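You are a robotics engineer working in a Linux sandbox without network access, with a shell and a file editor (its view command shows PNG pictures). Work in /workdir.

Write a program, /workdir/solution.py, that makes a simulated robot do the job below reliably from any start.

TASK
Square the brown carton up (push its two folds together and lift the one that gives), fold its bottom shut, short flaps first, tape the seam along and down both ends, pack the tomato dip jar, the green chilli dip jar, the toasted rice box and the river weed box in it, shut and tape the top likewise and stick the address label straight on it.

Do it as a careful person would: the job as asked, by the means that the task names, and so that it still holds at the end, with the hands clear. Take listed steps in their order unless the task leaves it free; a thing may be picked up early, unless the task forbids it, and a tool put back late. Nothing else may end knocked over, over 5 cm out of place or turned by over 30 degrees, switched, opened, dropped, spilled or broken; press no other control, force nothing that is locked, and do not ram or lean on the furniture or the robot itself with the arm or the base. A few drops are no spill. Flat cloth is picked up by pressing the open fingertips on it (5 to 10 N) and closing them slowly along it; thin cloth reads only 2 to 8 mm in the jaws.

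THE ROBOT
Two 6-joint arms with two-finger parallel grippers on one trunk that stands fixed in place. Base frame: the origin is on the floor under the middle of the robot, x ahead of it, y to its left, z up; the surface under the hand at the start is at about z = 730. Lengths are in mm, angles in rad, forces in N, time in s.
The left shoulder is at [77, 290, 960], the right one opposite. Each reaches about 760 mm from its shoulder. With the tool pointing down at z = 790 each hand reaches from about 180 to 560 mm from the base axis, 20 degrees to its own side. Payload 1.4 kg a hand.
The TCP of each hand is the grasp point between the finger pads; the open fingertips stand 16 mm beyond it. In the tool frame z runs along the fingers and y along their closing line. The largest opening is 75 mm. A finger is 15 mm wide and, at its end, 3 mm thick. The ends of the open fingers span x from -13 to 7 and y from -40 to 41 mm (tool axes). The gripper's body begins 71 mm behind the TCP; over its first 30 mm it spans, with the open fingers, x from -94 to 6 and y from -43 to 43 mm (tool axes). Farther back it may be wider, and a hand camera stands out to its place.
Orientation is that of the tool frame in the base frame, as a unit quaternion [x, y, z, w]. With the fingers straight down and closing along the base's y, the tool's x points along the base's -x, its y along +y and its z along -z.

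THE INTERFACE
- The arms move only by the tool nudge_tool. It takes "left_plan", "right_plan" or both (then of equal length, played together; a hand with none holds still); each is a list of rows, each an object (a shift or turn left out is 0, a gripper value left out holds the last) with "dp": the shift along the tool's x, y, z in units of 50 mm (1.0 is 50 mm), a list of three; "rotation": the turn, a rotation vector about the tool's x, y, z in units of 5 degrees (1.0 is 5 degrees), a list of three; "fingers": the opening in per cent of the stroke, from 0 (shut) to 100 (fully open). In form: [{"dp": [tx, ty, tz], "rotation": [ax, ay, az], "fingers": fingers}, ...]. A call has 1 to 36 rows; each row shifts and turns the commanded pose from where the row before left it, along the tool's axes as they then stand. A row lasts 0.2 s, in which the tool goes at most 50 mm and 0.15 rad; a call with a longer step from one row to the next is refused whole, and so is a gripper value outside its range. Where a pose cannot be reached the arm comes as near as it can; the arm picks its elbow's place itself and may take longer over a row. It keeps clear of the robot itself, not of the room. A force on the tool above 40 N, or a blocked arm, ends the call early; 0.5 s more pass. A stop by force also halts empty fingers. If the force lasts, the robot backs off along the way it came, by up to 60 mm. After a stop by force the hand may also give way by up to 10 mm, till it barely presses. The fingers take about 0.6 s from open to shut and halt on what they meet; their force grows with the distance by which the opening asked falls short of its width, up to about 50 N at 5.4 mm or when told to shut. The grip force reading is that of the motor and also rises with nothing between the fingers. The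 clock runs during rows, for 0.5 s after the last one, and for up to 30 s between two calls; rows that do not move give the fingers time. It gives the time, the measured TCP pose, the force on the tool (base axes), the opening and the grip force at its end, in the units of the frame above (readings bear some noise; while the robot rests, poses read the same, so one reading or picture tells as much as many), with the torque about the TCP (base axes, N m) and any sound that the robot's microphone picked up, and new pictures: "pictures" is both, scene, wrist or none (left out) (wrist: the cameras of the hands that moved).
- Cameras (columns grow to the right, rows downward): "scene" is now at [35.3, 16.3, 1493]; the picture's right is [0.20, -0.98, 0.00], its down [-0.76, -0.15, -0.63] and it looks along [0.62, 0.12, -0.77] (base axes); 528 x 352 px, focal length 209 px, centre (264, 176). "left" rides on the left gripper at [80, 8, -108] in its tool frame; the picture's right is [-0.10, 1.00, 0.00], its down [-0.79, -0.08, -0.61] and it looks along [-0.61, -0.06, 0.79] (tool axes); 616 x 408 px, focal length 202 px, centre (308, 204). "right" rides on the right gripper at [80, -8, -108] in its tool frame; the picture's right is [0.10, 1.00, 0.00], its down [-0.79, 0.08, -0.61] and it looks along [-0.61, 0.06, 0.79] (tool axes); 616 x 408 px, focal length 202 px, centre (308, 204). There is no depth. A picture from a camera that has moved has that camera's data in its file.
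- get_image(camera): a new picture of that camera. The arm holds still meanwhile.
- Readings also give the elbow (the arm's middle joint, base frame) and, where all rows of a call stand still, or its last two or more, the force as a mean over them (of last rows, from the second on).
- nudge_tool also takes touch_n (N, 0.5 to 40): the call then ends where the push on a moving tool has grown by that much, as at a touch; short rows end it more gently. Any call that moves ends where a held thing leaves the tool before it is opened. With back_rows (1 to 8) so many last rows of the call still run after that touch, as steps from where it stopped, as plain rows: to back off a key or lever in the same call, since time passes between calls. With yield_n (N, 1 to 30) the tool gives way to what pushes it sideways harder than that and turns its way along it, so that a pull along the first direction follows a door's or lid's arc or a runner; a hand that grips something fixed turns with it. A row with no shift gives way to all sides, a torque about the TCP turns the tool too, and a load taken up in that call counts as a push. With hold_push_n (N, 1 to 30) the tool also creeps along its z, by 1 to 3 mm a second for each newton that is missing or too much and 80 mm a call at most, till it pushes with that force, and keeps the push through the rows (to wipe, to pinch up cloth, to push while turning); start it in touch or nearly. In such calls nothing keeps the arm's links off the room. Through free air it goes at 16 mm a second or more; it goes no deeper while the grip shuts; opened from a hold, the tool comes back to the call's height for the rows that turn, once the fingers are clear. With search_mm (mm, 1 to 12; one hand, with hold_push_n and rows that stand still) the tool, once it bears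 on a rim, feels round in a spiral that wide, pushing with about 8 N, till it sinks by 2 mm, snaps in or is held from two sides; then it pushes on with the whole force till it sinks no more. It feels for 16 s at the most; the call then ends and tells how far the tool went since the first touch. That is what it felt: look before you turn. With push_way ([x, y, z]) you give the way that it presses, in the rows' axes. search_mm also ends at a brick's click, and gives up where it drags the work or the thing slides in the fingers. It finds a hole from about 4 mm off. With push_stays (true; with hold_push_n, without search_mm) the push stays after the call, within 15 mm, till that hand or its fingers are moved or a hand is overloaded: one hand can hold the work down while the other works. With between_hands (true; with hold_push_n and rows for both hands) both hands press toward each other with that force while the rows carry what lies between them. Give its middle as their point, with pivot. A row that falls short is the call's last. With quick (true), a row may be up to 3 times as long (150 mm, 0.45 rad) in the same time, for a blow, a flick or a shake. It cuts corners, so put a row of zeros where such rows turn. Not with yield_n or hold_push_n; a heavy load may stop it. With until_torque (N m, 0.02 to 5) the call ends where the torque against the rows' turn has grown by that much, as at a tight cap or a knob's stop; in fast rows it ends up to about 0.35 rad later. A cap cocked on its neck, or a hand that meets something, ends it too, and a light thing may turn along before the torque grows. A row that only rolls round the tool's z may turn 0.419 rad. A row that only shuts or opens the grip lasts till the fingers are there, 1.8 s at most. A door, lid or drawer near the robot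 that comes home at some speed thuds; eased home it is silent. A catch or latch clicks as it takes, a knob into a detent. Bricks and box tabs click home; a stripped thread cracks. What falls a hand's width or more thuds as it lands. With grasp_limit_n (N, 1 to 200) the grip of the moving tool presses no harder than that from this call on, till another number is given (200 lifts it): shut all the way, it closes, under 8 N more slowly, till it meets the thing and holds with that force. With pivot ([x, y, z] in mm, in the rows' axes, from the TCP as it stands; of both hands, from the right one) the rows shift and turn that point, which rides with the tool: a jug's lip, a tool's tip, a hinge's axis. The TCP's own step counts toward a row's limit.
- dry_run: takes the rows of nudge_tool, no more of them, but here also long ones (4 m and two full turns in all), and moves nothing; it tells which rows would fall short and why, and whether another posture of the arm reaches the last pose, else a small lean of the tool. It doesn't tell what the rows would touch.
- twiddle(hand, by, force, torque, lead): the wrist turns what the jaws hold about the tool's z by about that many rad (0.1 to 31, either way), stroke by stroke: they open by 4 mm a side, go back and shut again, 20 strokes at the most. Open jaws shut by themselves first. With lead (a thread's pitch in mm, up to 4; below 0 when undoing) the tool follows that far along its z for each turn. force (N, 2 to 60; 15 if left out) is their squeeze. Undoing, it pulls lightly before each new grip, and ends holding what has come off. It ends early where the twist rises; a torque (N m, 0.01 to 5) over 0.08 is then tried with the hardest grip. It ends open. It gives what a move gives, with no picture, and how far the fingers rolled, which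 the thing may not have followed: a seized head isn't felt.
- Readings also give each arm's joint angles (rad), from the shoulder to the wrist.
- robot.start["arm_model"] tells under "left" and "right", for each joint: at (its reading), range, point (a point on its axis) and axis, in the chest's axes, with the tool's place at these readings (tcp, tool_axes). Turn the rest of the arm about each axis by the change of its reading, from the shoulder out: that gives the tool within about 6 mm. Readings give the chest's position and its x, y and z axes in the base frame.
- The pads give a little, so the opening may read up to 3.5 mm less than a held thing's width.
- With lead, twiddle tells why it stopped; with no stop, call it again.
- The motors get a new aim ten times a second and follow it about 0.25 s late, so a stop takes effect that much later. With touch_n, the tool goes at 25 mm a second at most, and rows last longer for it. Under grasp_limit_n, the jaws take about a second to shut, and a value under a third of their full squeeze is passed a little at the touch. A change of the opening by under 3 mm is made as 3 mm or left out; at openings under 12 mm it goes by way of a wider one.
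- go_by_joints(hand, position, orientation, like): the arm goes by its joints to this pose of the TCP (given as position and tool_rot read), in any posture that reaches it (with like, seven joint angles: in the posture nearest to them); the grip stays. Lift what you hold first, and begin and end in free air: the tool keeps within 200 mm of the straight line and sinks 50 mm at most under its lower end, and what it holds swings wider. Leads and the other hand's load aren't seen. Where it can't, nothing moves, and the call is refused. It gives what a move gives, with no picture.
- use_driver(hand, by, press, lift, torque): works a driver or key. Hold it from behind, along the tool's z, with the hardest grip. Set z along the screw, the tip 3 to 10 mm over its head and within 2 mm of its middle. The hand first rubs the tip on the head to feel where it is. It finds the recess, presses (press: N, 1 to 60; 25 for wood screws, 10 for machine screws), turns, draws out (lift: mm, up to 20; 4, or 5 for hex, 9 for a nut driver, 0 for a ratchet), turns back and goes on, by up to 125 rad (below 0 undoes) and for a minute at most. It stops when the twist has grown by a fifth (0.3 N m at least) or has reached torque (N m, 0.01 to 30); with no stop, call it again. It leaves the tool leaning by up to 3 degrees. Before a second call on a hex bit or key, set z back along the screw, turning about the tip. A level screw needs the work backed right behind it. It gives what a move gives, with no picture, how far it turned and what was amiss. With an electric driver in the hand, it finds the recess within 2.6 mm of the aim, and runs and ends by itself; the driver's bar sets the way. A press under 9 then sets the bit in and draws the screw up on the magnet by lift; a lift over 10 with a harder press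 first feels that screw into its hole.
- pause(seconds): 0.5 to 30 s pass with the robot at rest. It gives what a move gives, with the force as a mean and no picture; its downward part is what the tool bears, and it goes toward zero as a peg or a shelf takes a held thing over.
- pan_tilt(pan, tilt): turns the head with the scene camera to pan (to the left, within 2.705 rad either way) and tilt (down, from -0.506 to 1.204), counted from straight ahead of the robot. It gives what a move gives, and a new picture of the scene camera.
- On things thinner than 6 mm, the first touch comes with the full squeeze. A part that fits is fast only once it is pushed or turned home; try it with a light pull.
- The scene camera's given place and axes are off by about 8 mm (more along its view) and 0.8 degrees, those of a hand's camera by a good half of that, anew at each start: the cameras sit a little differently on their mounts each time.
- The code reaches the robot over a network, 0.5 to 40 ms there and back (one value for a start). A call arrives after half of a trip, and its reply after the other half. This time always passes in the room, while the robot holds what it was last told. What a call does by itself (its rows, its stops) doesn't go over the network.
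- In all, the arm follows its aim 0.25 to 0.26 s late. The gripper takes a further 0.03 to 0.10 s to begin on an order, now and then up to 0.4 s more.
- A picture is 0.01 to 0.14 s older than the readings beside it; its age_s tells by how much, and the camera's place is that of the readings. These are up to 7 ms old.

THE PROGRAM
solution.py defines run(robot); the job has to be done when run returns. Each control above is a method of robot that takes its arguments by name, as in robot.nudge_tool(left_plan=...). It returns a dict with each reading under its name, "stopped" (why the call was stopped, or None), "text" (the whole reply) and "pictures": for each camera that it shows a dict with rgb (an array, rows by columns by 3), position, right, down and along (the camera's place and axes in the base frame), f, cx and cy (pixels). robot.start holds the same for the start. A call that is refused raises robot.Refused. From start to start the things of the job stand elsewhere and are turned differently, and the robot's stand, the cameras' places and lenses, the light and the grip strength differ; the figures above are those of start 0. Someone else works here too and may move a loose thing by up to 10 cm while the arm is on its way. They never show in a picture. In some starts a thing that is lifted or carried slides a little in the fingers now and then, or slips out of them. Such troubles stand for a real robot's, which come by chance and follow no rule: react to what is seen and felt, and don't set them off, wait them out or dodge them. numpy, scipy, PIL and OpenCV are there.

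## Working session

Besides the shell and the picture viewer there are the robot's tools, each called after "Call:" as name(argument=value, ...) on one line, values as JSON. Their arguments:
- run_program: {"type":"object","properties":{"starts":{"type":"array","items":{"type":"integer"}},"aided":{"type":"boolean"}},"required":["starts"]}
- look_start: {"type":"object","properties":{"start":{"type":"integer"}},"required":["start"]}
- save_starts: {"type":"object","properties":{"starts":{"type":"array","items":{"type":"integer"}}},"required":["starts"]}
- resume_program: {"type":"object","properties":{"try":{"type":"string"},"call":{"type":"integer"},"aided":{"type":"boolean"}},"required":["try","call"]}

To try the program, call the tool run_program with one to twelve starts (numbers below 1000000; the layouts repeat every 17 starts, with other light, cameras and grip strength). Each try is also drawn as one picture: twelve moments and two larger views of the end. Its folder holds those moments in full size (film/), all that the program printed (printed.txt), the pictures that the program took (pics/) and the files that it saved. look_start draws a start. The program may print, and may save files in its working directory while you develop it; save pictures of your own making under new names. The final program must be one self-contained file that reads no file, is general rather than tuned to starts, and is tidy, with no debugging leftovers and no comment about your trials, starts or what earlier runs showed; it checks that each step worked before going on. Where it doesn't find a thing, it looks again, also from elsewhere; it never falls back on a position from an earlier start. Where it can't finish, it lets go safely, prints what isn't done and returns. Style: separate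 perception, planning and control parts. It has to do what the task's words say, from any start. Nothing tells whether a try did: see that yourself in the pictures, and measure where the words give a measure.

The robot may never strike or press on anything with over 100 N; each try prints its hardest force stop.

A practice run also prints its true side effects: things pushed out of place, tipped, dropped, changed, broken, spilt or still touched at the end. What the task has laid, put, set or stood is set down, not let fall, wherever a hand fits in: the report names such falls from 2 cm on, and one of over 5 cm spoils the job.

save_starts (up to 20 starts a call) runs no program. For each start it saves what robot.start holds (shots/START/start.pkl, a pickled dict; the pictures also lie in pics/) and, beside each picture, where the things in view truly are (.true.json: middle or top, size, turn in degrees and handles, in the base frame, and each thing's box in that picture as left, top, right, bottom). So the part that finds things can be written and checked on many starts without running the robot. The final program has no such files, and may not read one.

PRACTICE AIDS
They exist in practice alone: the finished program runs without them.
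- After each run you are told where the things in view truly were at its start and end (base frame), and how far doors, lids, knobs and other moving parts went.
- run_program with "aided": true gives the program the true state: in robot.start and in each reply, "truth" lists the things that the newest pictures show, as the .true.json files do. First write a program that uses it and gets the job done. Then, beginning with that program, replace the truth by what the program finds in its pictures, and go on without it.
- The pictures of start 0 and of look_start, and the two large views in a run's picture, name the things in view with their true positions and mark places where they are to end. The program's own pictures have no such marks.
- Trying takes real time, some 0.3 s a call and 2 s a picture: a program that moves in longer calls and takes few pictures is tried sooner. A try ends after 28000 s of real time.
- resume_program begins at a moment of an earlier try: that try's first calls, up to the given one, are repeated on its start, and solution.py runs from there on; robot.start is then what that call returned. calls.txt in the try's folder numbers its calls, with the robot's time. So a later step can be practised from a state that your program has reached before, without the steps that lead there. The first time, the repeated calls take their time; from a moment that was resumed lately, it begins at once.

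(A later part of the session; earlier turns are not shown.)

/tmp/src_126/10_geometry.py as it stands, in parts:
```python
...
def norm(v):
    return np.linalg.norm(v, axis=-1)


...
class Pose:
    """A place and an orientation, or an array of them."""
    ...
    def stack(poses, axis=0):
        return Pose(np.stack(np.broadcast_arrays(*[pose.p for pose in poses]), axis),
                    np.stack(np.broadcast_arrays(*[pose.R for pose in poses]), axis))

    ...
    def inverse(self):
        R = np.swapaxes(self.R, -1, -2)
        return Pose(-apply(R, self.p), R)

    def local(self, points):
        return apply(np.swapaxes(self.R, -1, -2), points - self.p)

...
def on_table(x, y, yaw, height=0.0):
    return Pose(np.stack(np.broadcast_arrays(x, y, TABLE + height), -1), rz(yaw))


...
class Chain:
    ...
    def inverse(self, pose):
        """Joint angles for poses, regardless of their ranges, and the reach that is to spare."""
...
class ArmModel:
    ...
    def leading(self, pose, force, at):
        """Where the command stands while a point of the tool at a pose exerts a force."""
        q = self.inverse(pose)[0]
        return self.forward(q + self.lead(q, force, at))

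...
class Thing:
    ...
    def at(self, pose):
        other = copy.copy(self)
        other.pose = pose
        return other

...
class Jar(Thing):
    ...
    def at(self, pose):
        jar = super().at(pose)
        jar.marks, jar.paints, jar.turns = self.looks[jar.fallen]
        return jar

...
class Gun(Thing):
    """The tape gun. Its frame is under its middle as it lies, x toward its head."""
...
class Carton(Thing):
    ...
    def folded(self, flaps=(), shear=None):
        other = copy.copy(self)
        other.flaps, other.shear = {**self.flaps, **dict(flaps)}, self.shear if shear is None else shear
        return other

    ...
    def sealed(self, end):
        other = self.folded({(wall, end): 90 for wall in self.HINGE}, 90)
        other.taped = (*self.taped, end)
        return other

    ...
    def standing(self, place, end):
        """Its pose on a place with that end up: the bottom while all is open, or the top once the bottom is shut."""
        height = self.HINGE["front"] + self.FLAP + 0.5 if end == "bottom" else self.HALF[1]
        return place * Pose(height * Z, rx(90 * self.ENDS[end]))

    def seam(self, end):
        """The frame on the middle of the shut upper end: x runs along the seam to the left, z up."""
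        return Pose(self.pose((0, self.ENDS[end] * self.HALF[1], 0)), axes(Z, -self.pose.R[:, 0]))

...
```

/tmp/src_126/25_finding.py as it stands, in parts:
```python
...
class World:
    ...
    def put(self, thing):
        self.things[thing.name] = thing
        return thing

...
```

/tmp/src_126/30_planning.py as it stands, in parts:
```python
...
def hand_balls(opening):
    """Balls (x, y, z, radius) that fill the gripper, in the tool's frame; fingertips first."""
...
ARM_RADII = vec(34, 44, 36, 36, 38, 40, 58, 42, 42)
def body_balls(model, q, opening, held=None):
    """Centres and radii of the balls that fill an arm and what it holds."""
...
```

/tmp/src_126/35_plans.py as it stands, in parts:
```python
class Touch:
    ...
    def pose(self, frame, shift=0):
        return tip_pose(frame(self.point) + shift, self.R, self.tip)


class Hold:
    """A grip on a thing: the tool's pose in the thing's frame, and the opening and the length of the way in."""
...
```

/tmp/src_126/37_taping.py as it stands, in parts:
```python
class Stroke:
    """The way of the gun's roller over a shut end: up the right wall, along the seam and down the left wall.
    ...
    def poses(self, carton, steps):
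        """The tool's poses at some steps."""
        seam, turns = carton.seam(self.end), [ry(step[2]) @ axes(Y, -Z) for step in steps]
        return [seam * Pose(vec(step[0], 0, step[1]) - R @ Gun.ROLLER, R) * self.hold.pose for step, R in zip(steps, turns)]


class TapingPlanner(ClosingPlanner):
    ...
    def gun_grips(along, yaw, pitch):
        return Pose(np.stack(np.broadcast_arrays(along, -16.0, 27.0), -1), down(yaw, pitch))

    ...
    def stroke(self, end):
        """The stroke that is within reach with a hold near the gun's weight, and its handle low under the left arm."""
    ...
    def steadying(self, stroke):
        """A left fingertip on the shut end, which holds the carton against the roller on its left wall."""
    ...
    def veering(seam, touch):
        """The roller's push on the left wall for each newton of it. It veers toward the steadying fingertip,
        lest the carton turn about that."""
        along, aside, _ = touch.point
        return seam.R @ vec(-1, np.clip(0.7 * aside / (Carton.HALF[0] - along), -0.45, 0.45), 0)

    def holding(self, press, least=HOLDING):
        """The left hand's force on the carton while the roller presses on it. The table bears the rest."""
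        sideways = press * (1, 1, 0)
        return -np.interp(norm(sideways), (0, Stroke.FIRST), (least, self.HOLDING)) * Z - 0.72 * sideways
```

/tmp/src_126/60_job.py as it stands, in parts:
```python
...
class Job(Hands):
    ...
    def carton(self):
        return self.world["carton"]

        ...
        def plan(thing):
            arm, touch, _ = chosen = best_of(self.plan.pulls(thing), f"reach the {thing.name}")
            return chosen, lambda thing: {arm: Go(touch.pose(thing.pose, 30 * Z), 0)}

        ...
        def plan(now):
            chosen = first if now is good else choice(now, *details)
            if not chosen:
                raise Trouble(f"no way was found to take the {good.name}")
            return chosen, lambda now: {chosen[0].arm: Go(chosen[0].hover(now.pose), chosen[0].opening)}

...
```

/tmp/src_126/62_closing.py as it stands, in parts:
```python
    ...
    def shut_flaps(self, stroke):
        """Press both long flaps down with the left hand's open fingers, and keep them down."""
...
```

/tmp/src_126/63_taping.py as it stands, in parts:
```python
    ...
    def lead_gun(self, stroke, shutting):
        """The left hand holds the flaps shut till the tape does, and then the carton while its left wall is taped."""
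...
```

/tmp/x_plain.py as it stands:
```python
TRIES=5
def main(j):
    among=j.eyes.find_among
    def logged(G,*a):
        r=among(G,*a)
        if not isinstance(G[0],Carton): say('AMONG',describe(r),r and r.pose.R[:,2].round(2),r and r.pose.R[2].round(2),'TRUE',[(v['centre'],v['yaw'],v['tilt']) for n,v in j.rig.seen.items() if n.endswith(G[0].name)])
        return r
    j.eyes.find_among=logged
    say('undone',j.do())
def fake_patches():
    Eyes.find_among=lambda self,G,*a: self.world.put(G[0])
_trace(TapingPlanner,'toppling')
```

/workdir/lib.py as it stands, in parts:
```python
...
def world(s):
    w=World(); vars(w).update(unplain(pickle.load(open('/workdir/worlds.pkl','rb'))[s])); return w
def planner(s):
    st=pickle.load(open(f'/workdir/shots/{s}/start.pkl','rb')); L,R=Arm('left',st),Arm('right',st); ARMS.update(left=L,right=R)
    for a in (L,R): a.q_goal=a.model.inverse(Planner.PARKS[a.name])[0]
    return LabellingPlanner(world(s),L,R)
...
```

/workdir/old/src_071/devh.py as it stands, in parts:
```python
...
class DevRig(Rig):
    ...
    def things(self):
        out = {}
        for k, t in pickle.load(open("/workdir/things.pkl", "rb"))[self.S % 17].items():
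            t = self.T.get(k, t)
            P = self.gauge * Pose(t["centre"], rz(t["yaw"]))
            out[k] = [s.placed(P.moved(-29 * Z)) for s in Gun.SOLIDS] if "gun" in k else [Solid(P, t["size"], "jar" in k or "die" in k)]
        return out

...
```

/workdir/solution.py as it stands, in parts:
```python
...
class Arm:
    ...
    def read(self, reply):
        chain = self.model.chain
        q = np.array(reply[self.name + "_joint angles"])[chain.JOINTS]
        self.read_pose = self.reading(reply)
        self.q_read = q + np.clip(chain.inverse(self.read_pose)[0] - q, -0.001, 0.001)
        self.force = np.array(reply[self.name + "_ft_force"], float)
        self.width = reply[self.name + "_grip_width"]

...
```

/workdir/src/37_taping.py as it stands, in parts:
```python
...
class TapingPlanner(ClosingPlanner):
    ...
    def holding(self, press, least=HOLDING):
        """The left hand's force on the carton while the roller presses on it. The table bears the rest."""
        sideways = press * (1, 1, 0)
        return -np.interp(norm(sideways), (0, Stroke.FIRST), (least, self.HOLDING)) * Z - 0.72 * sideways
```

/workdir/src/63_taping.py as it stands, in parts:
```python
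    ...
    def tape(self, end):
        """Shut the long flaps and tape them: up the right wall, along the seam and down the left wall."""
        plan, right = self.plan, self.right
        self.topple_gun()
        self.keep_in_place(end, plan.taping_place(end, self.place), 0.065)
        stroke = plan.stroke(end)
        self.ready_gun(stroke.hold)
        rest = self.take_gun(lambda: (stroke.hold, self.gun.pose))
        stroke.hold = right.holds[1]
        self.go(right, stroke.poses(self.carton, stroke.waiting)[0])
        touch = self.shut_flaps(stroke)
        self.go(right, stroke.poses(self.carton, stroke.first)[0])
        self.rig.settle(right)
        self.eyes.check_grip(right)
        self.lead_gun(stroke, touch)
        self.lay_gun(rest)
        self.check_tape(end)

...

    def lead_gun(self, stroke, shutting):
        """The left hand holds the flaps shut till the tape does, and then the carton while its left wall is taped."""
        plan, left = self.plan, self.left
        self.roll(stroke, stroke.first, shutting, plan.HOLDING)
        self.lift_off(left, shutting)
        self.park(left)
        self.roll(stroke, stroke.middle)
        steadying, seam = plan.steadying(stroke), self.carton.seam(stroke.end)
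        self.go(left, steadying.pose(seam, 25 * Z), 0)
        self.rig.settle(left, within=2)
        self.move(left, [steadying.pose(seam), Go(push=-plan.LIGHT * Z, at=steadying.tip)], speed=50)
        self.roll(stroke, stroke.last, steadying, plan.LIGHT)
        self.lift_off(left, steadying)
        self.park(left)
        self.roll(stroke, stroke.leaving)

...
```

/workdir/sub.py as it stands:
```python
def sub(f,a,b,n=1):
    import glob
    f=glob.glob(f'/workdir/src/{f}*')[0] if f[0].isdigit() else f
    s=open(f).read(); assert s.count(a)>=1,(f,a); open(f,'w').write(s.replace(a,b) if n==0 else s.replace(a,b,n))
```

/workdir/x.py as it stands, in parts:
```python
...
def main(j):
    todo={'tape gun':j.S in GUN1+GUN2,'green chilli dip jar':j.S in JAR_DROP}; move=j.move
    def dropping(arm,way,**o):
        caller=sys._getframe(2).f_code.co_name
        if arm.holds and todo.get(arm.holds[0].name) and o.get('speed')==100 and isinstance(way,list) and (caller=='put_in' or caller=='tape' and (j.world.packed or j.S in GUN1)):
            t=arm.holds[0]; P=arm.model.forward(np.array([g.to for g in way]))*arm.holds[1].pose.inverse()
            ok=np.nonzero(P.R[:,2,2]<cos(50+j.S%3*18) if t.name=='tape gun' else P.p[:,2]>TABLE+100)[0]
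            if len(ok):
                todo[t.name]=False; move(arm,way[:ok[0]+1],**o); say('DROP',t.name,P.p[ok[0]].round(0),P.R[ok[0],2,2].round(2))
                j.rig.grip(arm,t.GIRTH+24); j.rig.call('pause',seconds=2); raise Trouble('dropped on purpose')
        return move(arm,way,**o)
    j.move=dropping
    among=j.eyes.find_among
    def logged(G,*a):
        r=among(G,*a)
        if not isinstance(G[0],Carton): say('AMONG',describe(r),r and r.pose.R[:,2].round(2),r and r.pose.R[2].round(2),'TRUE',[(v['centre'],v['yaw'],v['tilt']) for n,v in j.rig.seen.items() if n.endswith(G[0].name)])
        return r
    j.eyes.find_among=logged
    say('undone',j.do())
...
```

```bash
cd /workdir && export OMP_NUM_THREADS=1 OPENBLAS_NUM_THREADS=1 && cat > /tmp/s.py <<'E'
from lib import *
import re,os
P=planner(0)
def gaps(P,end,x,y,yaw,pitch,tilt,touch=None,along=-62):
    c=P.world['carton'].folded(shear=90)
    c=P.world.put(c.at(c.standing(on_table(x,y,yaw),end)).sealed(end))
    st=Stroke(end,Hold(P.right,P.gun_grips(along,180,pitch),55,70),tilt)
    t=touch or P.steadying(st); seam=c.seam(end); out=[]
    for step in (st.last[3],st.last[4],st.last[5]):
        press=step[4]*P.veering(seam,t)
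        R=P.right.model; L=P.left.model
        a=body_balls(R,R.inverse(R.leading(Pose.stack(st.poses(c,[step])),press,st.hold.pose.local(Gun.ROLLER)))[0][0],22)
        b=body_balls(L,L.inverse(L.leading(Pose.stack([t.pose(seam)]),P.holding(press,2),t.tip))[0][0],0)
        d=norm(a[0][:,None]-b[0][None])-a[1][:,None]-b[1][None]
        i,j=np.unravel_index(d.argmin(),d.shape); out.append((round(d.min()),int(i-len(a[1])),int(j-len(b[1]))))
    return out,t
for n in list(P.world.things):
    if n not in('carton','table','tape gun'): P.world.things.pop(n)
cases=[('top',489,-131,-51,-26,58,'MEET'),('top',488,-134,-50,-26,58,''),('top',491,-137,-51,-26,58,''),('top',492,-134,-51,-26,58,''),('top',501,-137,-52,-26,66,'MEET'),('top',484,-129,-51,-20,66,'MEET'),
('bottom',487,-129,-52,-20,82,'MML'),('bottom',487,-128,-51,-20,82,''),('bottom',484,-138,-52,-20,82,''),('bottom',485,-130,-49,-20,74,''),('bottom',482,-131,-53,-14,74,'MEET'),('bottom',480,-134,-57,-14,82,'MML'),('bottom',482,-153,-57,-14,82,'MMM'),('bottom',487,-133,-53,-14,82,''),('bottom',479,-140,-53,-14,82,'')]
for c in cases:
    try:
        o,t=gaps(P,*c[:6]); print(c,o,t.point,t.R[:,2].round(2))
    except Trouble as e: print(c,e)
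print(len(ARM_RADII),ARM_RADII,len(hand_balls(0)))
E
timeout 250 python - < /tmp/s.py; sed -n 1,35p src/30_planning.py; sed -n '/^class Demand/,$p' src/30_planning.py
```

```text
('top', 489, -131, -51, -26, 58, 'MEET') [(18, -57, -10), (40, -57, -10), (54, -36, -5)] [ 50. -30.   0.] [-0.1 -0.9 -0.5]
('top', 488, -134, -50, -26, 58, '') [(21, -57, -10), (42, -57, -10), (59, -36, -5)] [ 50. -30.   0.] [-0.1 -0.9 -0.5]
('top', 491, -137, -51, -26, 58, '') [(20, -57, -10), (42, -57, -10), (56, -36, -5)] [ 50. -30.   0.] [-0.1 -0.9 -0.5]
('top', 492, -134, -51, -26, 58, '') [(19, -57, -10), (41, -57, -10), (55, -36, -5)] [ 50. -30.   0.] [-0.1 -0.9 -0.5]
('top', 501, -137, -52, -26, 66, 'MEET') [(16, -57, -10), (41, -57, -10), (51, -36, -5)] [ 50. -30.   0.] [-0.1 -0.9 -0.5]
('top', 484, -129, -51, -20, 66, 'MEET') [(27, -57, -10), (50, -57, -10), (69, -36, -3)] [ 50. -50.   0.] [-0.1 -0.9 -0.5]
('bottom', 487, -129, -52, -20, 82, 'MML') [(48, -55, -10), (35, -36, -4), (44, -36, -5)] [ 25. -30.   0.] [ 0.1 -0.8 -0.6]
('bottom', 487, -128, -51, -20, 82, '') [(48, -55, -10), (39, -36, -4), (48, -36, -5)] [ 25. -30.   0.] [ 0.1 -0.8 -0.6]
('bottom', 484, -138, -52, -20, 82, '') [(49, -55, -10), (38, -36, -4), (48, -36, -5)] [ 25. -30.   0.] [ 0.1 -0.8 -0.6]
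('bottom', 485, -130, -49, -20, 74, '') [(24, -57, -10), (43, -57, -10), (69, -57, -10)] [ 50. -30.   0.] [-0.1 -0.9 -0.5]
('bottom', 482, -131, -53, -14, 74, 'MEET') [(31, -57, -10), (34, -32, -5), (40, -36, -5)] [ 25. -10.   0.] [ 0.1 -0.8 -0.6]
('bottom', 480, -134, -57, -14, 82, 'MML') [(26, -49, -10), (29, -32, -5), (36, -36, -6)] [ 50. -10.   0.] [ 0.1 -0.8 -0.6]
('bottom', 482, -153, -57, -14, 82, 'MMM') [(25, -49, -10), (31, -52, -10), (42, -36, -6)] [ 50. -10.   0.] [ 0.1 -0.8 -0.6]
('bottom', 487, -133, -53, -14, 82, '') [(49, -55, -10), (40, -36, -4), (49, -36, -5)] [ 25. -30.   0.] [ 0.1 -0.8 -0.6]
('bottom', 479, -140, -53, -14, 82, '') [(39, -55, -10), (42, -36, -3), (74, -36, -3)] [ 50. -50.   0.] [-0.1 -0.9 -0.5]
9 [34. 44. 36. 36. 38. 40. 58. 42. 42.] 49


# ======================================================================
# Planning
# ======================================================================

def hand_balls(opening):
    """Balls (x, y, z, radius) that fill the gripper, in the tool's frame; fingertips first."""
    balls = []
    for z, xs, out, radius in ((13, (-9, 2), 1.5, 3), (4, (-14, -6, 2), 1.5, 4), (-10, (-25, -12, 0), 2, 6),
                               (-28, (-44, -24, -3), 5, 9), (-55, (-80, -57, -33, -8), 11, 14)):
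        balls += [(x, side * (opening / 2 + out), z, radius) for side in (1, -1) for x in xs]
    balls += [(x, y, -84, 16) for x in (-80, -56, -32, -8) for y in (-29, 0, 29)]
    balls += [(-44, 0, z, 31) for z in (-115, -140, -170)]
    balls += [(x, 0, -118, 10) for x in (0, 25, 50)] + [(86, 0, -116, 24)]
    return np.array(balls, float)


TIP_BALLS, FINGER_BALLS = 10, 22
ARM_RADII = vec(34, 44, 36, 36, 38, 40, 58, 42, 42)


def body_balls(model, q, opening, held=None):
    """Centres and radii of the balls that fill an arm and what it holds."""
    tool, points, directions = model.links(q)
    hand = hand_balls(opening)
    hand = hand if held is None else np.vstack([hand, held])
    centres = tool.p[..., None, :] + hand[:, :3] @ np.swapaxes(tool.R, -1, -2)
    shoulder, elbow, wrist, swivel = np.moveaxis(points[..., 1:5, :], -2, 0)
    arm = [swivel - 68 * model.chain.side * directions[..., 4, :]]
    arm += [wrist + (elbow - wrist) * part for part in (0, 0.2, 0.4, 0.6, 0.8, 1)]
    arm += [elbow + (shoulder - elbow) * part for part in (0.3, 0.6)]
    return np.concatenate([centres, np.stack(arm, -2)], -2), np.concatenate([hand[:, 3], ARM_RADII])


class Demand:
    """Rows of tool poses that an arm has to reach, with so much room (mm) and so much play (rad)."""

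    def __init__(self, space, poses, room=15.0, play=0.25):
        self.space, self.room = space, room
        self.q, margin = space.model.inverse(Pose.stack(poses, 1))
        self.suppleness = np.minimum(margin.min(1) / play, 1)
        self.suppleness[np.abs(np.diff(self.q, axis=1)).max((1, 2), initial=0) > 2.0] = -1

    def roominess(self, rows):
        return self.space.clearance(self.q[rows]).min(1) / self.room

    def merits(self):
        """How well each row is met: 1 at best, and not above 0 if it is not."""
        merit, reached = self.suppleness.copy(), np.nonzero(self.suppleness > 0)[0]
        for rows in np.split(reached, range(0, len(reached), 200))[1:]:
            merit[rows] = np.minimum(merit[rows], self.roominess(rows))
        return merit


def ranked(demands, cost, count=1):
    """The best few rows that meet all demands, each with its score: 1 at best, less its cost."""
    merit = np.min([demand.suppleness for demand in demands], 0)
    cost = np.broadcast_to(cost, merit.shape)
    order = np.nonzero((merit > 0) & np.isfinite(cost))[0]
    order, best = order[np.argsort((cost - merit)[order], kind="stable")], []
    for first in range(0, len(order), 60):
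        rows = order[first:first + 60]
        if len(best) == count and (merit - cost)[rows[0]] <= best[-1][1]:
            break
        for demand in demands:
            if len(rows):
                merit[rows] = np.minimum(merit[rows], demand.roominess(rows))
                rows = rows[merit[rows] > 0]
        best = sorted(best + list(zip(rows, (merit - cost)[rows])), key=lambda pair: -pair[1])[:count]
    return best


def best_of(options, what):
    """The rest of the option whose first item, its score, is the highest."""
    if not options:
        raise Trouble(f"no way was found to {what}")
    return max(options, key=lambda option: option[0])[1:]


def feasible(plan, *details):
    """What a plan gives, or None if it finds no way."""
    try:
        return plan(*details)
    except Trouble:
        return None


def choose(what, demands, cost):
    return best_of([(score, row) for row, score in ranked(demands, cost)], what)[0]
```

```bash
cd /workdir && cat src/40_control.py; grep -E 'MEET|would meet' -B1 -A2 runs/122_start34/log.txt runs/123_start40/log.txt runs/126_start92/log.txt runs/122_start43/log.txt -h | cut -c1-220 | head -30
```

```text
# ======================================================================
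# Control
# ======================================================================

class Arm:
    """One arm's state: what it was told, and where it truly is."""

    def __init__(self, name, start):
        self.name = name
        chain = Chain(name, start["arm_model"][name])
        reading = self.reading(start)
        self.model = ArmModel(chain, reading.inverse() * View(name, start["pictures"][name]).given)
        self.read(start)
        self.fingers = 100 * min(1, self.width / 75)
        self.load, self.held, self.holds = (0.0, np.zeros(3)), None, None
        self.forget_command()

    def reading(self, reply):
        rotation = Rotation.from_quat(reply[self.name + "_tool_rot"]).as_matrix()
        return Pose(reply[self.name + "_position"], rotation)

    def read(self, reply):
        chain = self.model.chain
        q = np.array(reply[self.name + "_joint angles"])[chain.JOINTS]
        self.read_pose = self.reading(reply)
        self.q_read = q + np.clip(chain.inverse(self.read_pose)[0] - q, -0.001, 0.001)
        self.force = np.array(reply[self.name + "_ft_force"], float)
        self.width = reply[self.name + "_grip_width"]

    def forget_command(self):
        """Take the arm's present place for its command."""
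        self.command, self.q_command = self.read_pose, self.q_read
        self.q_goal = self.model.true_joints(self.q_read)
        self.lead, self.push = np.zeros(6), np.zeros(3)
        self.trim, self.adrift, self.told_fingers = np.zeros(6), True, None

    def take(self, thing, hold):
        """Note that the hand holds a thing, both being where they are now."""
        hold.pose = thing.pose.inverse() * self.pose
        self.holds, self.held = (thing, hold), thing.balls(self.pose)
        self.load = (thing.WEIGHT, hold.pose.local(thing.BALANCE))

    def unload(self):
        """Note that the held thing's weight rests on something else."""
        self.load, self.trim = (0.0, np.zeros(3)), np.zeros(6)

    @property
    def lost_hold(self):
        return self.holds is not None and abs(self.width - self.holds[0].GIRTH) > 10

    def carrying(self, q):
        """How far the joints must lead to bear what the hand holds."""
        weight, at = self.load
        return self.model.lead(q, weight * Z, at) if weight else 0

    @property
    def q_flexed(self):
        """The read joints, with the links' flex under the present load."""
        model = self.model
        load = (self.q_command - self.q_read) * model.STIFFNESS
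        load -= np.clip(load, -0.04 * model.STIFFNESS ** 0.6, 0.04 * model.STIFFNESS ** 0.6)
        return self.q_read + model.sag(self.q_read) - load * model.FLEX

    @property
    def q(self):
        return self.q_flexed + self.model.calibration[:6]

    @property
    def pose(self):
        return self.model.forward(self.q)

    @property
    def goal(self):
        return self.model.forward(self.q_goal)

    @property
    def busy(self):
        return self.holds is not None or bool(self.push.any())

    @property
    def opening(self):
        """The opening that the fingers have, or will have."""
        return max(self.width, 0.75 * self.fingers)

    def balls(self, poses=None, opening=None):
        """The balls that fill the arm at its goal, or at each of some poses."""
        q = self.q_goal if poses is None else self.model.inverse(Pose.stack(poses))[0]
        return body_balls(self.model, q, self.opening if opening is None else opening, self.held)

    def error(self, at=FINGERTIP):
        """The force that would bring a point of the tool to its goal."""
        return self.model.stiffness(self.q, at) @ (self.goal(at) - self.pose(at))

    def lead_of(self, push, at):
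        """How far the command must lead the tool to exert a force."""
        return norm(np.linalg.solve(self.model.stiffness(self.q, at), push))

    @property
    def lag(self):
        """From where the tool is to where it should be."""
        return self.goal.p - self.pose.p


class Go:
    """A waypoint: a pose or joint angles, the opening in mm, and a force to exert."""

    def __init__(self, to=None, opening=None, push=None, at=FINGERTIP):
        self.to, self.opening, self.push, self.at = to, opening, push, at


class Rig:
    """Moves the arms in true coordinates and takes calibrated pictures."""

    def __init__(self, robot):
        self.robot = robot
        self.left, self.right = Arm("left", robot.start), Arm("right", robot.start)
        self.arms = {"left": self.left, "right": self.right}
        self.calibration = Calibration({name: arm.model for name, arm in self.arms.items()})
        self.balances = {name: View(name, picture).balance() for name, picture in robot.start["pictures"].items()}
        self.heard = ""

    def call(self, control, **arguments):
        try:
            reply = getattr(self.robot, control)(**arguments)
        except self.robot.Refused as refusal:
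            raise Trouble(f"the robot refused a call: {refusal}") from None
        if "left_position" in reply:
            for arm in self.arms.values():
                arm.read(reply)
        self.heard += "".join(line for line in reply["text"].splitlines() if line.startswith("heard"))
        return reply

    def look(self, camera):
        view = View(camera, self.call("get_image", camera=camera)["pictures"][camera])
        if camera in self.arms:
            view.q, view.opening = self.arms[camera].q_flexed, self.arms[camera].width
        view.pose = self.calibration.camera(view)
        view.cast, view.table_level = self.balances[camera]
        view.blockers = np.vstack([np.column_stack(body_balls(arm.model, arm.q, arm.width, arm.held))
                                   for arm in self.arms.values()])
        return view

    def move(self, left=None, right=None, speed=150, spin=0.6, rest=0, **options):
        """Lead one or both arms through waypoints together."""
        ways = {arm: way if isinstance(way, list) else [way]
                for arm, way in ((self.left, left), (self.right, right)) if way is not None}
        steps = {arm: [(arm.q_goal, arm.lead, arm.fingers)] for arm in ways}
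        for i in range(max(map(len, ways.values()))):
            legs = {arm: way[i] if i < len(way) else Go() for arm, way in ways.items()}
            legs = {arm: leg if isinstance(leg, Go) else Go(leg) for arm, leg in legs.items()}
            count = max(self.rows_needed(arm, steps[arm][-1], leg, speed / 5, spin / 5)
                        for arm, leg in legs.items())
            for arm, leg in legs.items():
                steps[arm] += self.interpolate(arm, steps[arm][-1], leg, count)
                arm.push = arm.push if leg.push is None else leg.push
        steps = {arm: rows[1:] + rows[-1:] * rest for arm, rows in steps.items()}
        for first in range(0, len(next(iter(steps.values()))), 36):
            self.play({arm: rows[first:first + 36] for arm, rows in steps.items()}, options)

    @staticmethod
    def lead_for(arm, q, leg, lead):
        if leg.push is None:
            return lead
        lead = arm.model.lead(q, leg.push, leg.at)
        return lead / np.maximum(1, arm.model.strain(lead))

    @staticmethod
    def joints_along(arm, q, leg, parts):
        if leg.to is None:
            return np.tile(q, (len(parts), 1))
        if isinstance(leg.to, np.ndarray):
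            return q + (leg.to - q) * parts[:, None]
        joints, margin = arm.model.inverse(arm.model.forward(q).towards(leg.to, parts))
        if margin[parts > 0].min() < -0.08:
            raise Trouble(f"the {arm.name} hand cannot reach a place")
        return joints

    def rows_needed(self, arm, before, leg, shift, angle):
        q, lead, _ = before
        parts = np.linspace(0, 1, 9)
        joints = self.joints_along(arm, q, leg, parts)
        joints = joints + lead + (self.lead_for(arm, joints, leg, lead) - lead) * parts[:, None]
        poses = arm.model.forward(joints)
        length, turned = 8 * np.max(poses[:-1].gap(poses[1:]), 1)
        swing = 8 * np.abs(np.diff(joints, axis=0)).max()
        return max(1, int(np.ceil(max(length / shift, turned / angle, swing / 0.25) - 1e-6)))

    def interpolate(self, arm, before, leg, count):
        q, lead, fingers = before
        if leg.opening is not None:
            fingers = float(np.clip(leg.opening / 0.75, 0, 100))
        parts = np.arange(1, count + 1) / count
        joints = self.joints_along(arm, q, leg, parts)
        leads = lead + (self.lead_for(arm, joints, leg, lead) - lead) * parts[:, None]
        return [(q, lead, fingers) for q, lead in zip(joints, leads)]

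    def play(self, steps, options):
        plans, ends = {}, {}
        for arm, rows in steps.items():
            plan, command, fingers, chain = [], arm.command, arm.told_fingers, arm.model.chain
            for q, lead, opening in rows:
                q_command = np.clip(arm.model.read_joints(q) + lead + arm.carrying(q) + arm.trim,
                                    chain.low + 0.003, chain.high - 0.003)
                pose = chain.forward(q_command)
                length, angle = command.gap(pose)
                pose = command.towards(pose, min(1, 49 / (length + 1e-6), 0.148 / (angle + 1e-6)))
                step = command.inverse() * pose
                plan.append({"dp": (step.p / 50).tolist(),
                             "rotation": (np.degrees(log_rot(step.R)) / 5).tolist()})
                if opening != fingers:
                    plan[-1]["fingers"] = fingers = opening
                command = pose
            plans[arm.name + "_plan"], ends[arm] = plan, (command, q_command, *rows[-1])
        reply = self.call("nudge_tool", **plans, **options)
        shortfalls = [float(mm) + 200 * float(rad) for mm, rad in re.findall(r"short by ([\d.]+) mm and ([\d.]+) rad", reply["text"])]
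        for arm, end in ends.items():
            arm.command, arm.q_command, arm.q_goal, arm.lead, arm.fingers = end
            arm.told_fingers, arm.adrift = arm.fingers, arm.adrift or bool(shortfalls)
            if reply["stopped"]:
                arm.forget_command()
        if reply["stopped"]:
            raise Trouble(f"a move ended early: {reply['stopped']}")
        if max(shortfalls, default=0) > 45:
            raise Trouble("a place was out of reach")

    def anchor(self, arm):
        """In free air, give the command as an absolute pose: stops and limits make it drift."""
        arm.trim, arm.adrift = np.zeros(6), False
        arm.q_command = arm.model.read_joints(arm.q_goal) + arm.carrying(arm.q_goal)
        arm.command = arm.model.chain.forward(arm.q_command)
        reply = self.call("go_by_joints", hand=arm.name, position=arm.command.p.tolist(),
                          orientation=Rotation.from_matrix(arm.command.R).as_quat().tolist(),
                          like=np.insert(arm.q_command, 2, 0).tolist())
        if reply["stopped"]:
            arm.forget_command()
            raise Trouble(f"a move ended early: {reply['stopped']}")

    def settle(self, *arms, within=1.0, tries=3):
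        """In free air, make up for friction and load till the tools are at their goals."""
        for _ in range(tries):
            late = [arm for arm in arms if np.linalg.norm(arm.lag) > within]
            if not late:
                return
            for arm in late:
                arm.trim = np.clip(arm.trim + 0.9 * (arm.q_goal - arm.q), -0.2, 0.2)
            self.move(**{arm.name: Go() for arm in late})

    def bear(self, speed=120, **legs):
        """Move tools that rest on something and change their forces, in steps that the robot allows."""
        arms = {self.arms[name]: leg for name, leg in legs.items()}
        before = {arm: (arm.goal, arm.push) for arm in arms}
        steps = max(arm.lead_of(leg.push - arm.push, leg.at) / (26 if arm.lead_of(leg.push, leg.at) < 70 else 13)
                    for arm, leg in arms.items())
        for part in np.linspace(0, 1, 2 + int(steps))[1:]:
            self.move(speed=speed, **{arm.name: Go(arms[arm].to and pose.towards(arms[arm].to, part), arms[arm].opening,
                                                   push + (arms[arm].push - push) * part, arms[arm].at)
                                      for arm, (pose, push) in before.items()})

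    def grip(self, arm, opening, **options):
        self.move(**{arm.name: Go(opening=opening)}, rest=1, **options)
[378]      L [493. -68. 906.] lag[8. 1. 0.] p[ -5.   3. -10.] F[ 4. -3.  9.] w0.0 R [334. 131. 930.] lag[-3. -3. -3.] p[ 6. -4. -1.] F[-3.  4. -5.] w21.8
[379]    >> right hand out of reach, approached as far as the arm can: row 9 (row 9: the arm would meet the other arm; short by 6.0 mm and 0.017 rad)
[379]      L [491. -67. 905.] lag[10.  0.  1.] p[-3.  2. -8.] F[ 1. -3.  7.] w0.0 R [356.  96. 976.] lag[ 11. -22.  28.] p[ 4. -2. -1.] F[-2.  3. -4.] w21.8 J0.17@1
[380]    >> right hand out of reach, approached as far as the arm can: row 1 (row 1: the arm would meet the other arm; short by 9.0 mm and 0.035 rad)
[380]      L [491. -66. 905.] lag[10.  0.  1.] p[-3.  2. -8.] F[ 1. -2.  8.] w0.0 R [351.  99. 970.] lag[ 33. -51.  54.] p[ 4. -2. -0.] F[-2.  4. -4.] w21.8 J0.32@1
[381]      L [491. -65. 902.] lag[10. -1.  4.] p[-1.  1. -5.] F[-0.  1.  5.] w0.0 R [349.  95. 961.] lag[ 36. -49.  63.] p[ 2. -1. -0.] F[-2. -2. -4.] w21.8 J0.32@1
--
[980]      L [484. -62. 858.] lag[ 0.  1. -1.] w0.0
[981]    >> left hand out of reach, approached as far as the arm can: row 3 (row 3: the arm would meet the other arm; short by 9.0 mm and 0.0 rad)
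[981]      L [486. -63. 848.] lag[ -2.   2. -16.] p[-0. -0. -2.] F[-0.  0.  1.] w0.0
[982]      L [486. -63. 848.] lag[ -2.   2. -16.] p[ 0.  0. -2.] F[-1.  1. -1.] w0.0 R [338.  89. 950.] lag[-1. -2. -4.] w21.8
--
[899]      L [503. -76. 835.] lag[ 1. -2.  0.] p[-3.  1. -8.] F[ 3. -0.  8.] w0.0 J0.12@3 R [376.  64. 936.] lag[-4. -5. -6.] p[ 4. -2. -2.] F[-3.  3. -5.] w21.8
[900]    >> right hand out of reach, approached as far as the arm can: row 1 (row 1: the arm would meet the other arm; short by 7.0 mm and 0.035 rad)
[900]      L [503. -75. 835.] lag[ 1. -2. -0.] p[-3.  1. -8.] F[ 3. -2.  8.] w0.0 J0.12@3 R [370.  68. 930.] lag[ 21. -33.  20.] p[ 4. -2. -2.] F[-2.  3. -4.] w21.8 J0.18@1
[901]      L [502. -75. 833.] lag[ 2. -3.  2.] p[-2.  1. -6.] F[-0.  0.  5.] w0.0 R [370.  66. 929.] lag[ 22. -32.  21.] p[ 3. -1. -1.] F[-0.  2. -4.] w21.8 J0.18@1
--
[980]      L [482. -75. 856.] lag[-0.  0.  1.] w0.0
[981]    >> left hand out of reach, approached as far as the arm can: row 3 (row 3: the arm would meet the other arm; short by 5.0 mm and 0.0 rad)
[981]      L [483. -75. 843.] lag[ -2.   0. -11.] p[-0. -0. -2.] F[ 1. -1.  0.] w0.0
[982]      L [483. -75. 843.] lag[ -2.   0. -11.] p[ 0.  0. -2.] F[ 0. -0.  1.] w0.0 R [318. 107. 934.] lag[-0. -3. -9.] w21.8
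--
[429]      L [480. -60. 931.] lag[-1. -0.  0.] w0.0
[430]    >> left hand out of reach, approached as far as the arm can: row 3 (row 3: the arm would meet the other arm; short by 8.0 mm and 0.0 rad)
[430]      L [479. -61. 922.] lag[ -1.   1. -15.] p[-0. -0. -2.] F[ 0. -0. -0.] w0.0
[431]      L [479. -61. 921.] lag[ -1.   1. -15.] p[ 0.  0. -2.] F[-1.  0. -0.] w0.0 R [315. 118. 982.] lag[ 1.  2. -6.] w21.8
```

```bash
cd /workdir && cat > /tmp/e.py <<'E'
from sub import sub
sub('37', """        return -np.interp(norm(sideways), (0, Stroke.FIRST), (least, self.HOLDING)) * Z - 0.72 * sideways""",
"""        return -np.clip(1.3 * norm(sideways), least, self.HOLDING) * Z - 0.72 * sideways""")
sub('63', """        touch = self.shut_flaps(stroke)
""", """        shutting, steadying = self.shut_flaps(stroke), plan.steadying(stroke)
""")
sub('63', "self.lead_gun(stroke, touch)", "self.lead_gun(stroke, shutting, steadying)")
sub('63', "def lead_gun(self, stroke, shutting):", "def lead_gun(self, stroke, shutting, steadying):")
sub('63', """        steadying, seam = plan.steadying(stroke), self.carton.seam(stroke.end)
""", """        seam = self.carton.seam(stroke.end)
""")
E
PYTHONPATH=/workdir python /tmp/e.py && sed -i 's/^TRIES=5/TRIES=8/' /tmp/x_plain.py && cp /tmp/x_plain.py x.py && export OMP_NUM_THREADS=1 OPENBLAS_NUM_THREADS=1 && timeout 200 ./mk.sh 2 5; head -30 src/10_geometry.py; head -5 runs/126_start81/calls.txt | cut -c1-300
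```

```text
2 63s ok calls 733
5 37s ok calls 666
import copy
import re

import cv2
import numpy as np
from scipy.ndimage import find_objects, map_coordinates
from scipy.spatial.transform import Rotation

# ======================================================================
# Geometry: poses, the arm's kinematics and the shapes of the things
# ======================================================================

TABLE = 730.0
PLATE_FRONT, PLATE_TOP = 175.0, 896.0
X, Y, Z = np.eye(3)


class Trouble(Exception):
    """A step did not work."""


def vec(*values):
    return np.array(values, float)


def norm(v):
    return np.linalg.norm(v, axis=-1)


def unit(v):
1 1.4 s nudge_tool
2 2.1 s go_by_joints
3 4.9 s nudge_tool
4 5.6 s go_by_joints
5 6.6 s pan_tilt
```

```bash
cd /workdir && cat src/*.py > solution.py && python -m pyflakes solution.py 2>/dev/null | head; python -c "import ast;ast.parse(open('solution.py').read())"; awk 'length>140' solution.py | wc -l; awk 'length>130' solution.py | wc -l; grep -nE 'print\(|open\(|pickle|truth|TODO|XXX' solution.py; rm -rf /tmp/src_127; cp -r src /tmp/src_127
```

```text
2
19
3651:                print(f"Trouble with the step '{words}': {trouble}")
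3661:                print(f"Trouble in getting clear: {trouble}")
3698:    print("Not done: " + "; ".join(undone) + "." if undone else "The carton is packed, taped and labelled.")
```

Call:
run_program(starts=[1000,1001,1002,1003,1004,1005,1006,1007,1008,1009,1010,1011])

```text
start 1000: the program ran to its end; ended at 391 s after 308 calls; force stops 0; side effects: none; picture: runs/127_start1000/film.png
truly, at the start (base frame, mm): tomato dip jar middle [422.0, 52.0, 763.0], turned 105.0 degrees; brown carton inside top [573.0, -69.0, 808.0], turned -177.0 degrees; green chilli dip jar middle [386.0, 187.0, 763.0], turned -35.0 degrees; toasted rice box middle [510.0, 74.0, 750.0], turned -90.0 degrees; river weed box middle [500.0, 178.0, 747.0], turned 92.0 degrees; address label middle [660.0, 124.0, 805.0], turned -90.0 degrees; copper die middle [466.0, 280.0, 742.0], turned -90.0 degrees; brown carton back bottom flap middle [421.0, -33.0, 741.0], turned to 0.0 degrees (shut 90.0, open 0.0); brass die middle [466.0, 360.0, 742.0], turned -90.0 degrees; brown carton right bottom flap middle [391.0, -39.0, 734.0], turned to -0.0 degrees (shut 90.0, open 0.0); brown carton right wall middle [396.0, -121.0, 734.0], turned to 2.0 degrees (shut 90.0, open 0.0); hand wheel middle [561.0, 280.0, 737.0], turned -90.0 degrees; brown carton back wall middle [426.0, -120.0, 741.0], turned to 178.0 degrees (shut 90.0, open 0.0); brown carton right top flap middle [401.0, -204.0, 734.0], turned to -0.0 degrees (shut 90.0, open 0.0); brown carton back top flap middle [431.0, -206.0, 741.0], turned to 0.0 degrees (shut 90.0, open 0.0); wing nut middle [561.0, 365.0, 740.0], turned -90.0 degrees
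truly, at the end (base frame, mm): tomato dip jar middle [337.0, 124.0, 763.0], turned 103.0 degrees; green chilli dip jar middle [386.0, 187.0, 763.0], turned -35.0 degrees; toasted rice box middle [425.0, 107.0, 750.0], turned -90.0 degrees; river weed box middle [500.0, 178.0, 747.0], turned 92.0 degrees; address label middle [660.0, 124.0, 805.0], turned -90.0 degrees; black die middle [466.0, 440.0, 742.0], turned -90.0 degrees; brass die middle [466.0, 360.0, 742.0], turned -90.0 degrees; copper die middle [466.0, 280.0, 742.0], turned -90.0 degrees; wing nut middle [561.0, 440.0, 740.0], turned -90.0 degrees; wing nut middle [561.0, 365.0, 740.0], turned -90.0 degrees; noodle press base middle [518.0, 630.0, 818.0], turned -90.0 degrees; hand wheel middle [561.0, 280.0, 737.0], turned -90.0 degrees
truly, parts that move: brown carton back bottom flap turns from 90 (shut) to 0 (open) degrees: 0 at the start, 0 to 4.5 on the way, 1.6 at the end; brown carton right bottom flap turns from 90 (shut) to 0 (open) degrees: -0 at the start, -0.1 to -0 on the way, -0.1 at the end; brown carton right wall turns from 90 (shut) to 0 (open) degrees: 2 at the start, 2 to 135 on the way, 72 at the end; brown carton back wall turns from 90 (shut) to 0 (open) degrees: 178 at the start, 45 to 178 on the way, 108 at the end; brown carton right top flap turns from 90 (shut) to 0 (open) degrees: -0 at the start, -0.1 to -0 on the way, -0.1 at the end; brown carton back top flap turns from 90 (shut) to 0 (open) degrees: 0 at the start, 0 to 0.5 on the way, 0.5 at the end; brown carton front top flap turns from 90 (shut) to 0 (open) degrees: 0 at the start, 0 to 0.1 on the way, 0.1 at the end; brown carton left top flap turns from 90 (shut) to 0 (open) degrees: 0 at the start, 0 to 0.4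 on the way, 0.3 at the end
Trouble with the step 'square the carton up': the grip missed the tomato dip jar
Trouble with the step 'stand it bottom up': no way was found to stand the carton up
Trouble with the step 'stand it bottom up': no way was found to pinch the carton
Trouble with the step 'stand it bottom up': no way was found to pinch the carton
Trouble with the step 'stand it bottom up': no way was found to pinch the carton
Trouble with the step 'stand it bottom up': no way was found to pinch the carton
Trouble with the step 'stand it bottom up': no way was found to pinch the carton
Trouble with the step 'stand it bottom up': no way was found to pinch the carton
Trouble with the step 'stand it bottom up': no way was found to pinch the carton
Not done: stand it bottom up; fold its bottom; tape its bottom; turn it over; pack the tomato dip jar; pack the green chilli dip jar; pack the toasted rice box; pack the river weed box; fold its top; tape its top; lay the label on it; press the label on.

start 1001: the program ran to its end; ended at 1684 s after 1259 calls; force stops 0; side effects: none; picture: runs/127_start1001/film.png
truly, at the start (base frame, mm): brown carton middle [477.0, -26.0, 732.0], turned -79.0 degrees; tomato dip jar middle [382.0, 130.0, 763.0], turned 93.0 degrees; brown carton inside top [436.0, -34.0, 808.0], turned -79.0 degrees; green chilli dip jar middle [363.0, 212.0, 763.0], turned -86.0 degrees; toasted rice box middle [481.0, 161.0, 750.0], turned -149.0 degrees; river weed box middle [275.0, 273.0, 747.0], turned -158.0 degrees; address label middle [641.0, 170.0, 805.0], turned -91.0 degrees; brown carton left bottom flap middle [390.0, -12.0, 738.0], turned to 0.0 degrees (shut 90.0, open 0.0); brown carton front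 bottom flap middle [392.0, -42.0, 732.0], turned to 0.0 degrees (shut 90.0, open 0.0); copper die middle [416.0, 330.0, 742.0], turned -90.0 degrees; brown carton left wall middle [471.0, 4.0, 738.0], turned to 2.0 degrees (shut 90.0, open 0.0); brown carton back bottom flap middle [420.0, -189.0, 741.0], turned to 0.0 degrees (shut 90.0, open 0.0); brass die middle [416.0, 410.0, 742.0], turned -90.0 degrees; brown carton back wall middle [505.0, -173.0, 741.0], turned to 178.0 degrees (shut 90.0, open 0.0); hand wheel middle [511.0, 330.0, 737.0], turned -90.0 degrees; brown carton left top flap middle [552.0, 19.0, 738.0], turned to 0.0 degrees (shut 90.0, open 0.0)
truly, at the end (base frame, mm): brown carton middle [547.0, -95.0, 780.0], turned -51.0 degrees; tomato dip jar middle [474.0, -58.0, 770.0], turned 56.0 degrees; address label middle [511.0, -134.0, 830.0], turned -139.0 degrees; brass die middle [416.0, 410.0, 742.0], turned -90.0 degrees; black die middle [416.0, 490.0, 742.0], turned -90.0 degrees; copper die middle [416.0, 330.0, 742.0], turned -90.0 degrees; wing nut middle [511.0, 415.0, 740.0], turned -90.0 degrees; wing nut middle [511.0, 490.0, 740.0], turned -90.0 degrees; hand wheel middle [511.0, 330.0, 737.0], turned -90.0 degrees; noodle press base middle [468.0, 680.0, 818.0], turned -90.0 degrees; press spindle middle [621.0, 370.0, 780.0], turned -90.0 degrees
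truly, parts that move: brown carton left bottom flap turns from 90 (shut) to 0 (open) degrees: 0 at the start, 0 to 103.3 on the way, 89.7 at the end; brown carton front bottom flap turns from 90 (shut) to 0 (open) degrees: 0 at the start, -3 to 90.3 on the way, 90 at the end; brown carton left wall turns from 90 (shut) to 0 (open) degrees: 2 at the start, 2 to 135 on the way, 89.7 at the end; brown carton back bottom flap turns from 90 (shut) to 0 (open) degrees: 0 at the start, -26.9 to 90.3 on the way, 90 at the end; brown carton back wall turns from 90 (shut) to 0 (open) degrees: 178 at the start, 45 to 178 on the way, 90.3 at the end; brown carton left top flap turns from 90 (shut) to 0 (open) degrees: 0 at the start, -0.9 to 104.6 on the way, 89.8 at the end; brown carton back top flap turns from 90 (shut) to 0 (open) degrees: 0 at the start, -7.6 to 90.3 on the way, 89.9 at the end; brown carton front top flap turns from 90 (shut) to 0 (open) degrees: 0 at the start, -10.1 to 90.3 on the way, 90.1 at the end
Trouble with the step 'tape its bottom': the tape on the bottom has a gap
The carton is packed, taped and labelled.

start 1002: the program ran to its end; ended at 1494 s after 1104 calls; force stops 0; side effects: none; picture: runs/127_start1002/film.png
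truly, at the start (base frame, mm): brown carton middle [408.0, -150.0, 732.0], turned -17.0 degrees; tomato dip jar middle [337.0, 76.0, 763.0], turned -86.0 degrees; brown carton inside top [396.0, -190.0, 808.0], turned -17.0 degrees; green chilli dip jar middle [309.0, 157.0, 763.0], turned -64.0 degrees; toasted rice box middle [473.0, 57.0, 750.0], turned -95.0 degrees; river weed box middle [435.0, 154.0, 747.0], turned -101.0 degrees; address label middle [611.0, 111.0, 805.0], turned -91.0 degrees; brown carton left wall middle [379.0, -141.0, 738.0], turned to 2.0 degrees (shut 90.0, open 0.0); brown carton left bottom flap middle [356.0, -220.0, 738.0], turned to 0.0 degrees (shut 90.0, open 0.0); brown carton left top flap middle [403.0, -62.0, 738.0], turned to 0.0 degrees (shut 90.0, open 0.0); brown carton front bottom flap middle [383.0, -232.0, 732.0], turned to 0.0 degrees (shut 90.0, open 0.0); brown carton front top flap middle [433.0, -67.0, 732.0], turned to 0.0 degrees (shut 90.0, open 0.0); copper die middle [416.0, 280.0, 742.0], turned -90.0 degrees; brown carton back wall middle [552.0, -193.0, 741.0], turned to 178.0 degrees (shut 90.0, open 0.0); brown carton back bottom flap middle [527.0, -276.0, 741.0], turned to 0.0 degrees (shut 90.0, open 0.0); hand wheel middle [511.0, 280.0, 737.0], turned -90.0 degrees
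truly, at the end (base frame, mm): brown carton middle [547.0, -90.0, 780.0], turned -50.0 degrees; tomato dip jar middle [471.0, -54.0, 770.0], turned 49.0 degrees; address label middle [514.0, -130.0, 830.0], turned -138.0 degrees; black die middle [416.0, 440.0, 742.0], turned -90.0 degrees; brass die middle [416.0, 360.0, 742.0], turned -90.0 degrees; red tape gun middle [354.0, -520.0, 759.0], turned -12.0 degrees; copper die middle [416.0, 280.0, 742.0], turned -90.0 degrees; wing nut middle [511.0, 440.0, 740.0], turned -90.0 degrees; wing nut middle [511.0, 365.0, 740.0], turned -90.0 degrees; noodle press base middle [468.0, 630.0, 818.0], turned -90.0 degrees; hand wheel middle [511.0, 280.0, 737.0], turned -90.0 degrees
truly, parts that move: brown carton left wall turns from 90 (shut) to 0 (open) degrees: 2 at the start, 2 to 135 on the way, 89.7 at the end; brown carton left bottom flap turns from 90 (shut) to 0 (open) degrees: 0 at the start, 0 to 102.2 on the way, 89.7 at the end; brown carton left top flap turns from 90 (shut) to 0 (open) degrees: 0 at the start, 0 to 102 on the way, 89.9 at the end; brown carton front bottom flap turns from 90 (shut) to 0 (open) degrees: 0 at the start, 0 to 90.3 on the way, 90 at the end; brown carton front top flap turns from 90 (shut) to 0 (open) degrees: 0 at the start, -11.2 to 90.3 on the way, 90.2 at the end; brown carton back wall turns from 90 (shut) to 0 (open) degrees: 178 at the start, 45 to 178 on the way, 90.3 at the end; brown carton back bottom flap turns from 90 (shut) to 0 (open) degrees: 0 at the start, -11.6 to 90.3 on the way, 90 at the end; brown carton right bottom flap turns from 90 (shut) to 0 (open) degrees: -0 at the start, -0 to 154.8 on the way, 89.7 at the end
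Trouble with the step 'square the carton up': the grip missed the tomato dip jar
The carton is packed, taped and labelled.

start 1003: the program ran to its end; ended at 1427 s after 1041 calls; force stops 0; side effects: none; picture: runs/127_start1003/film.png
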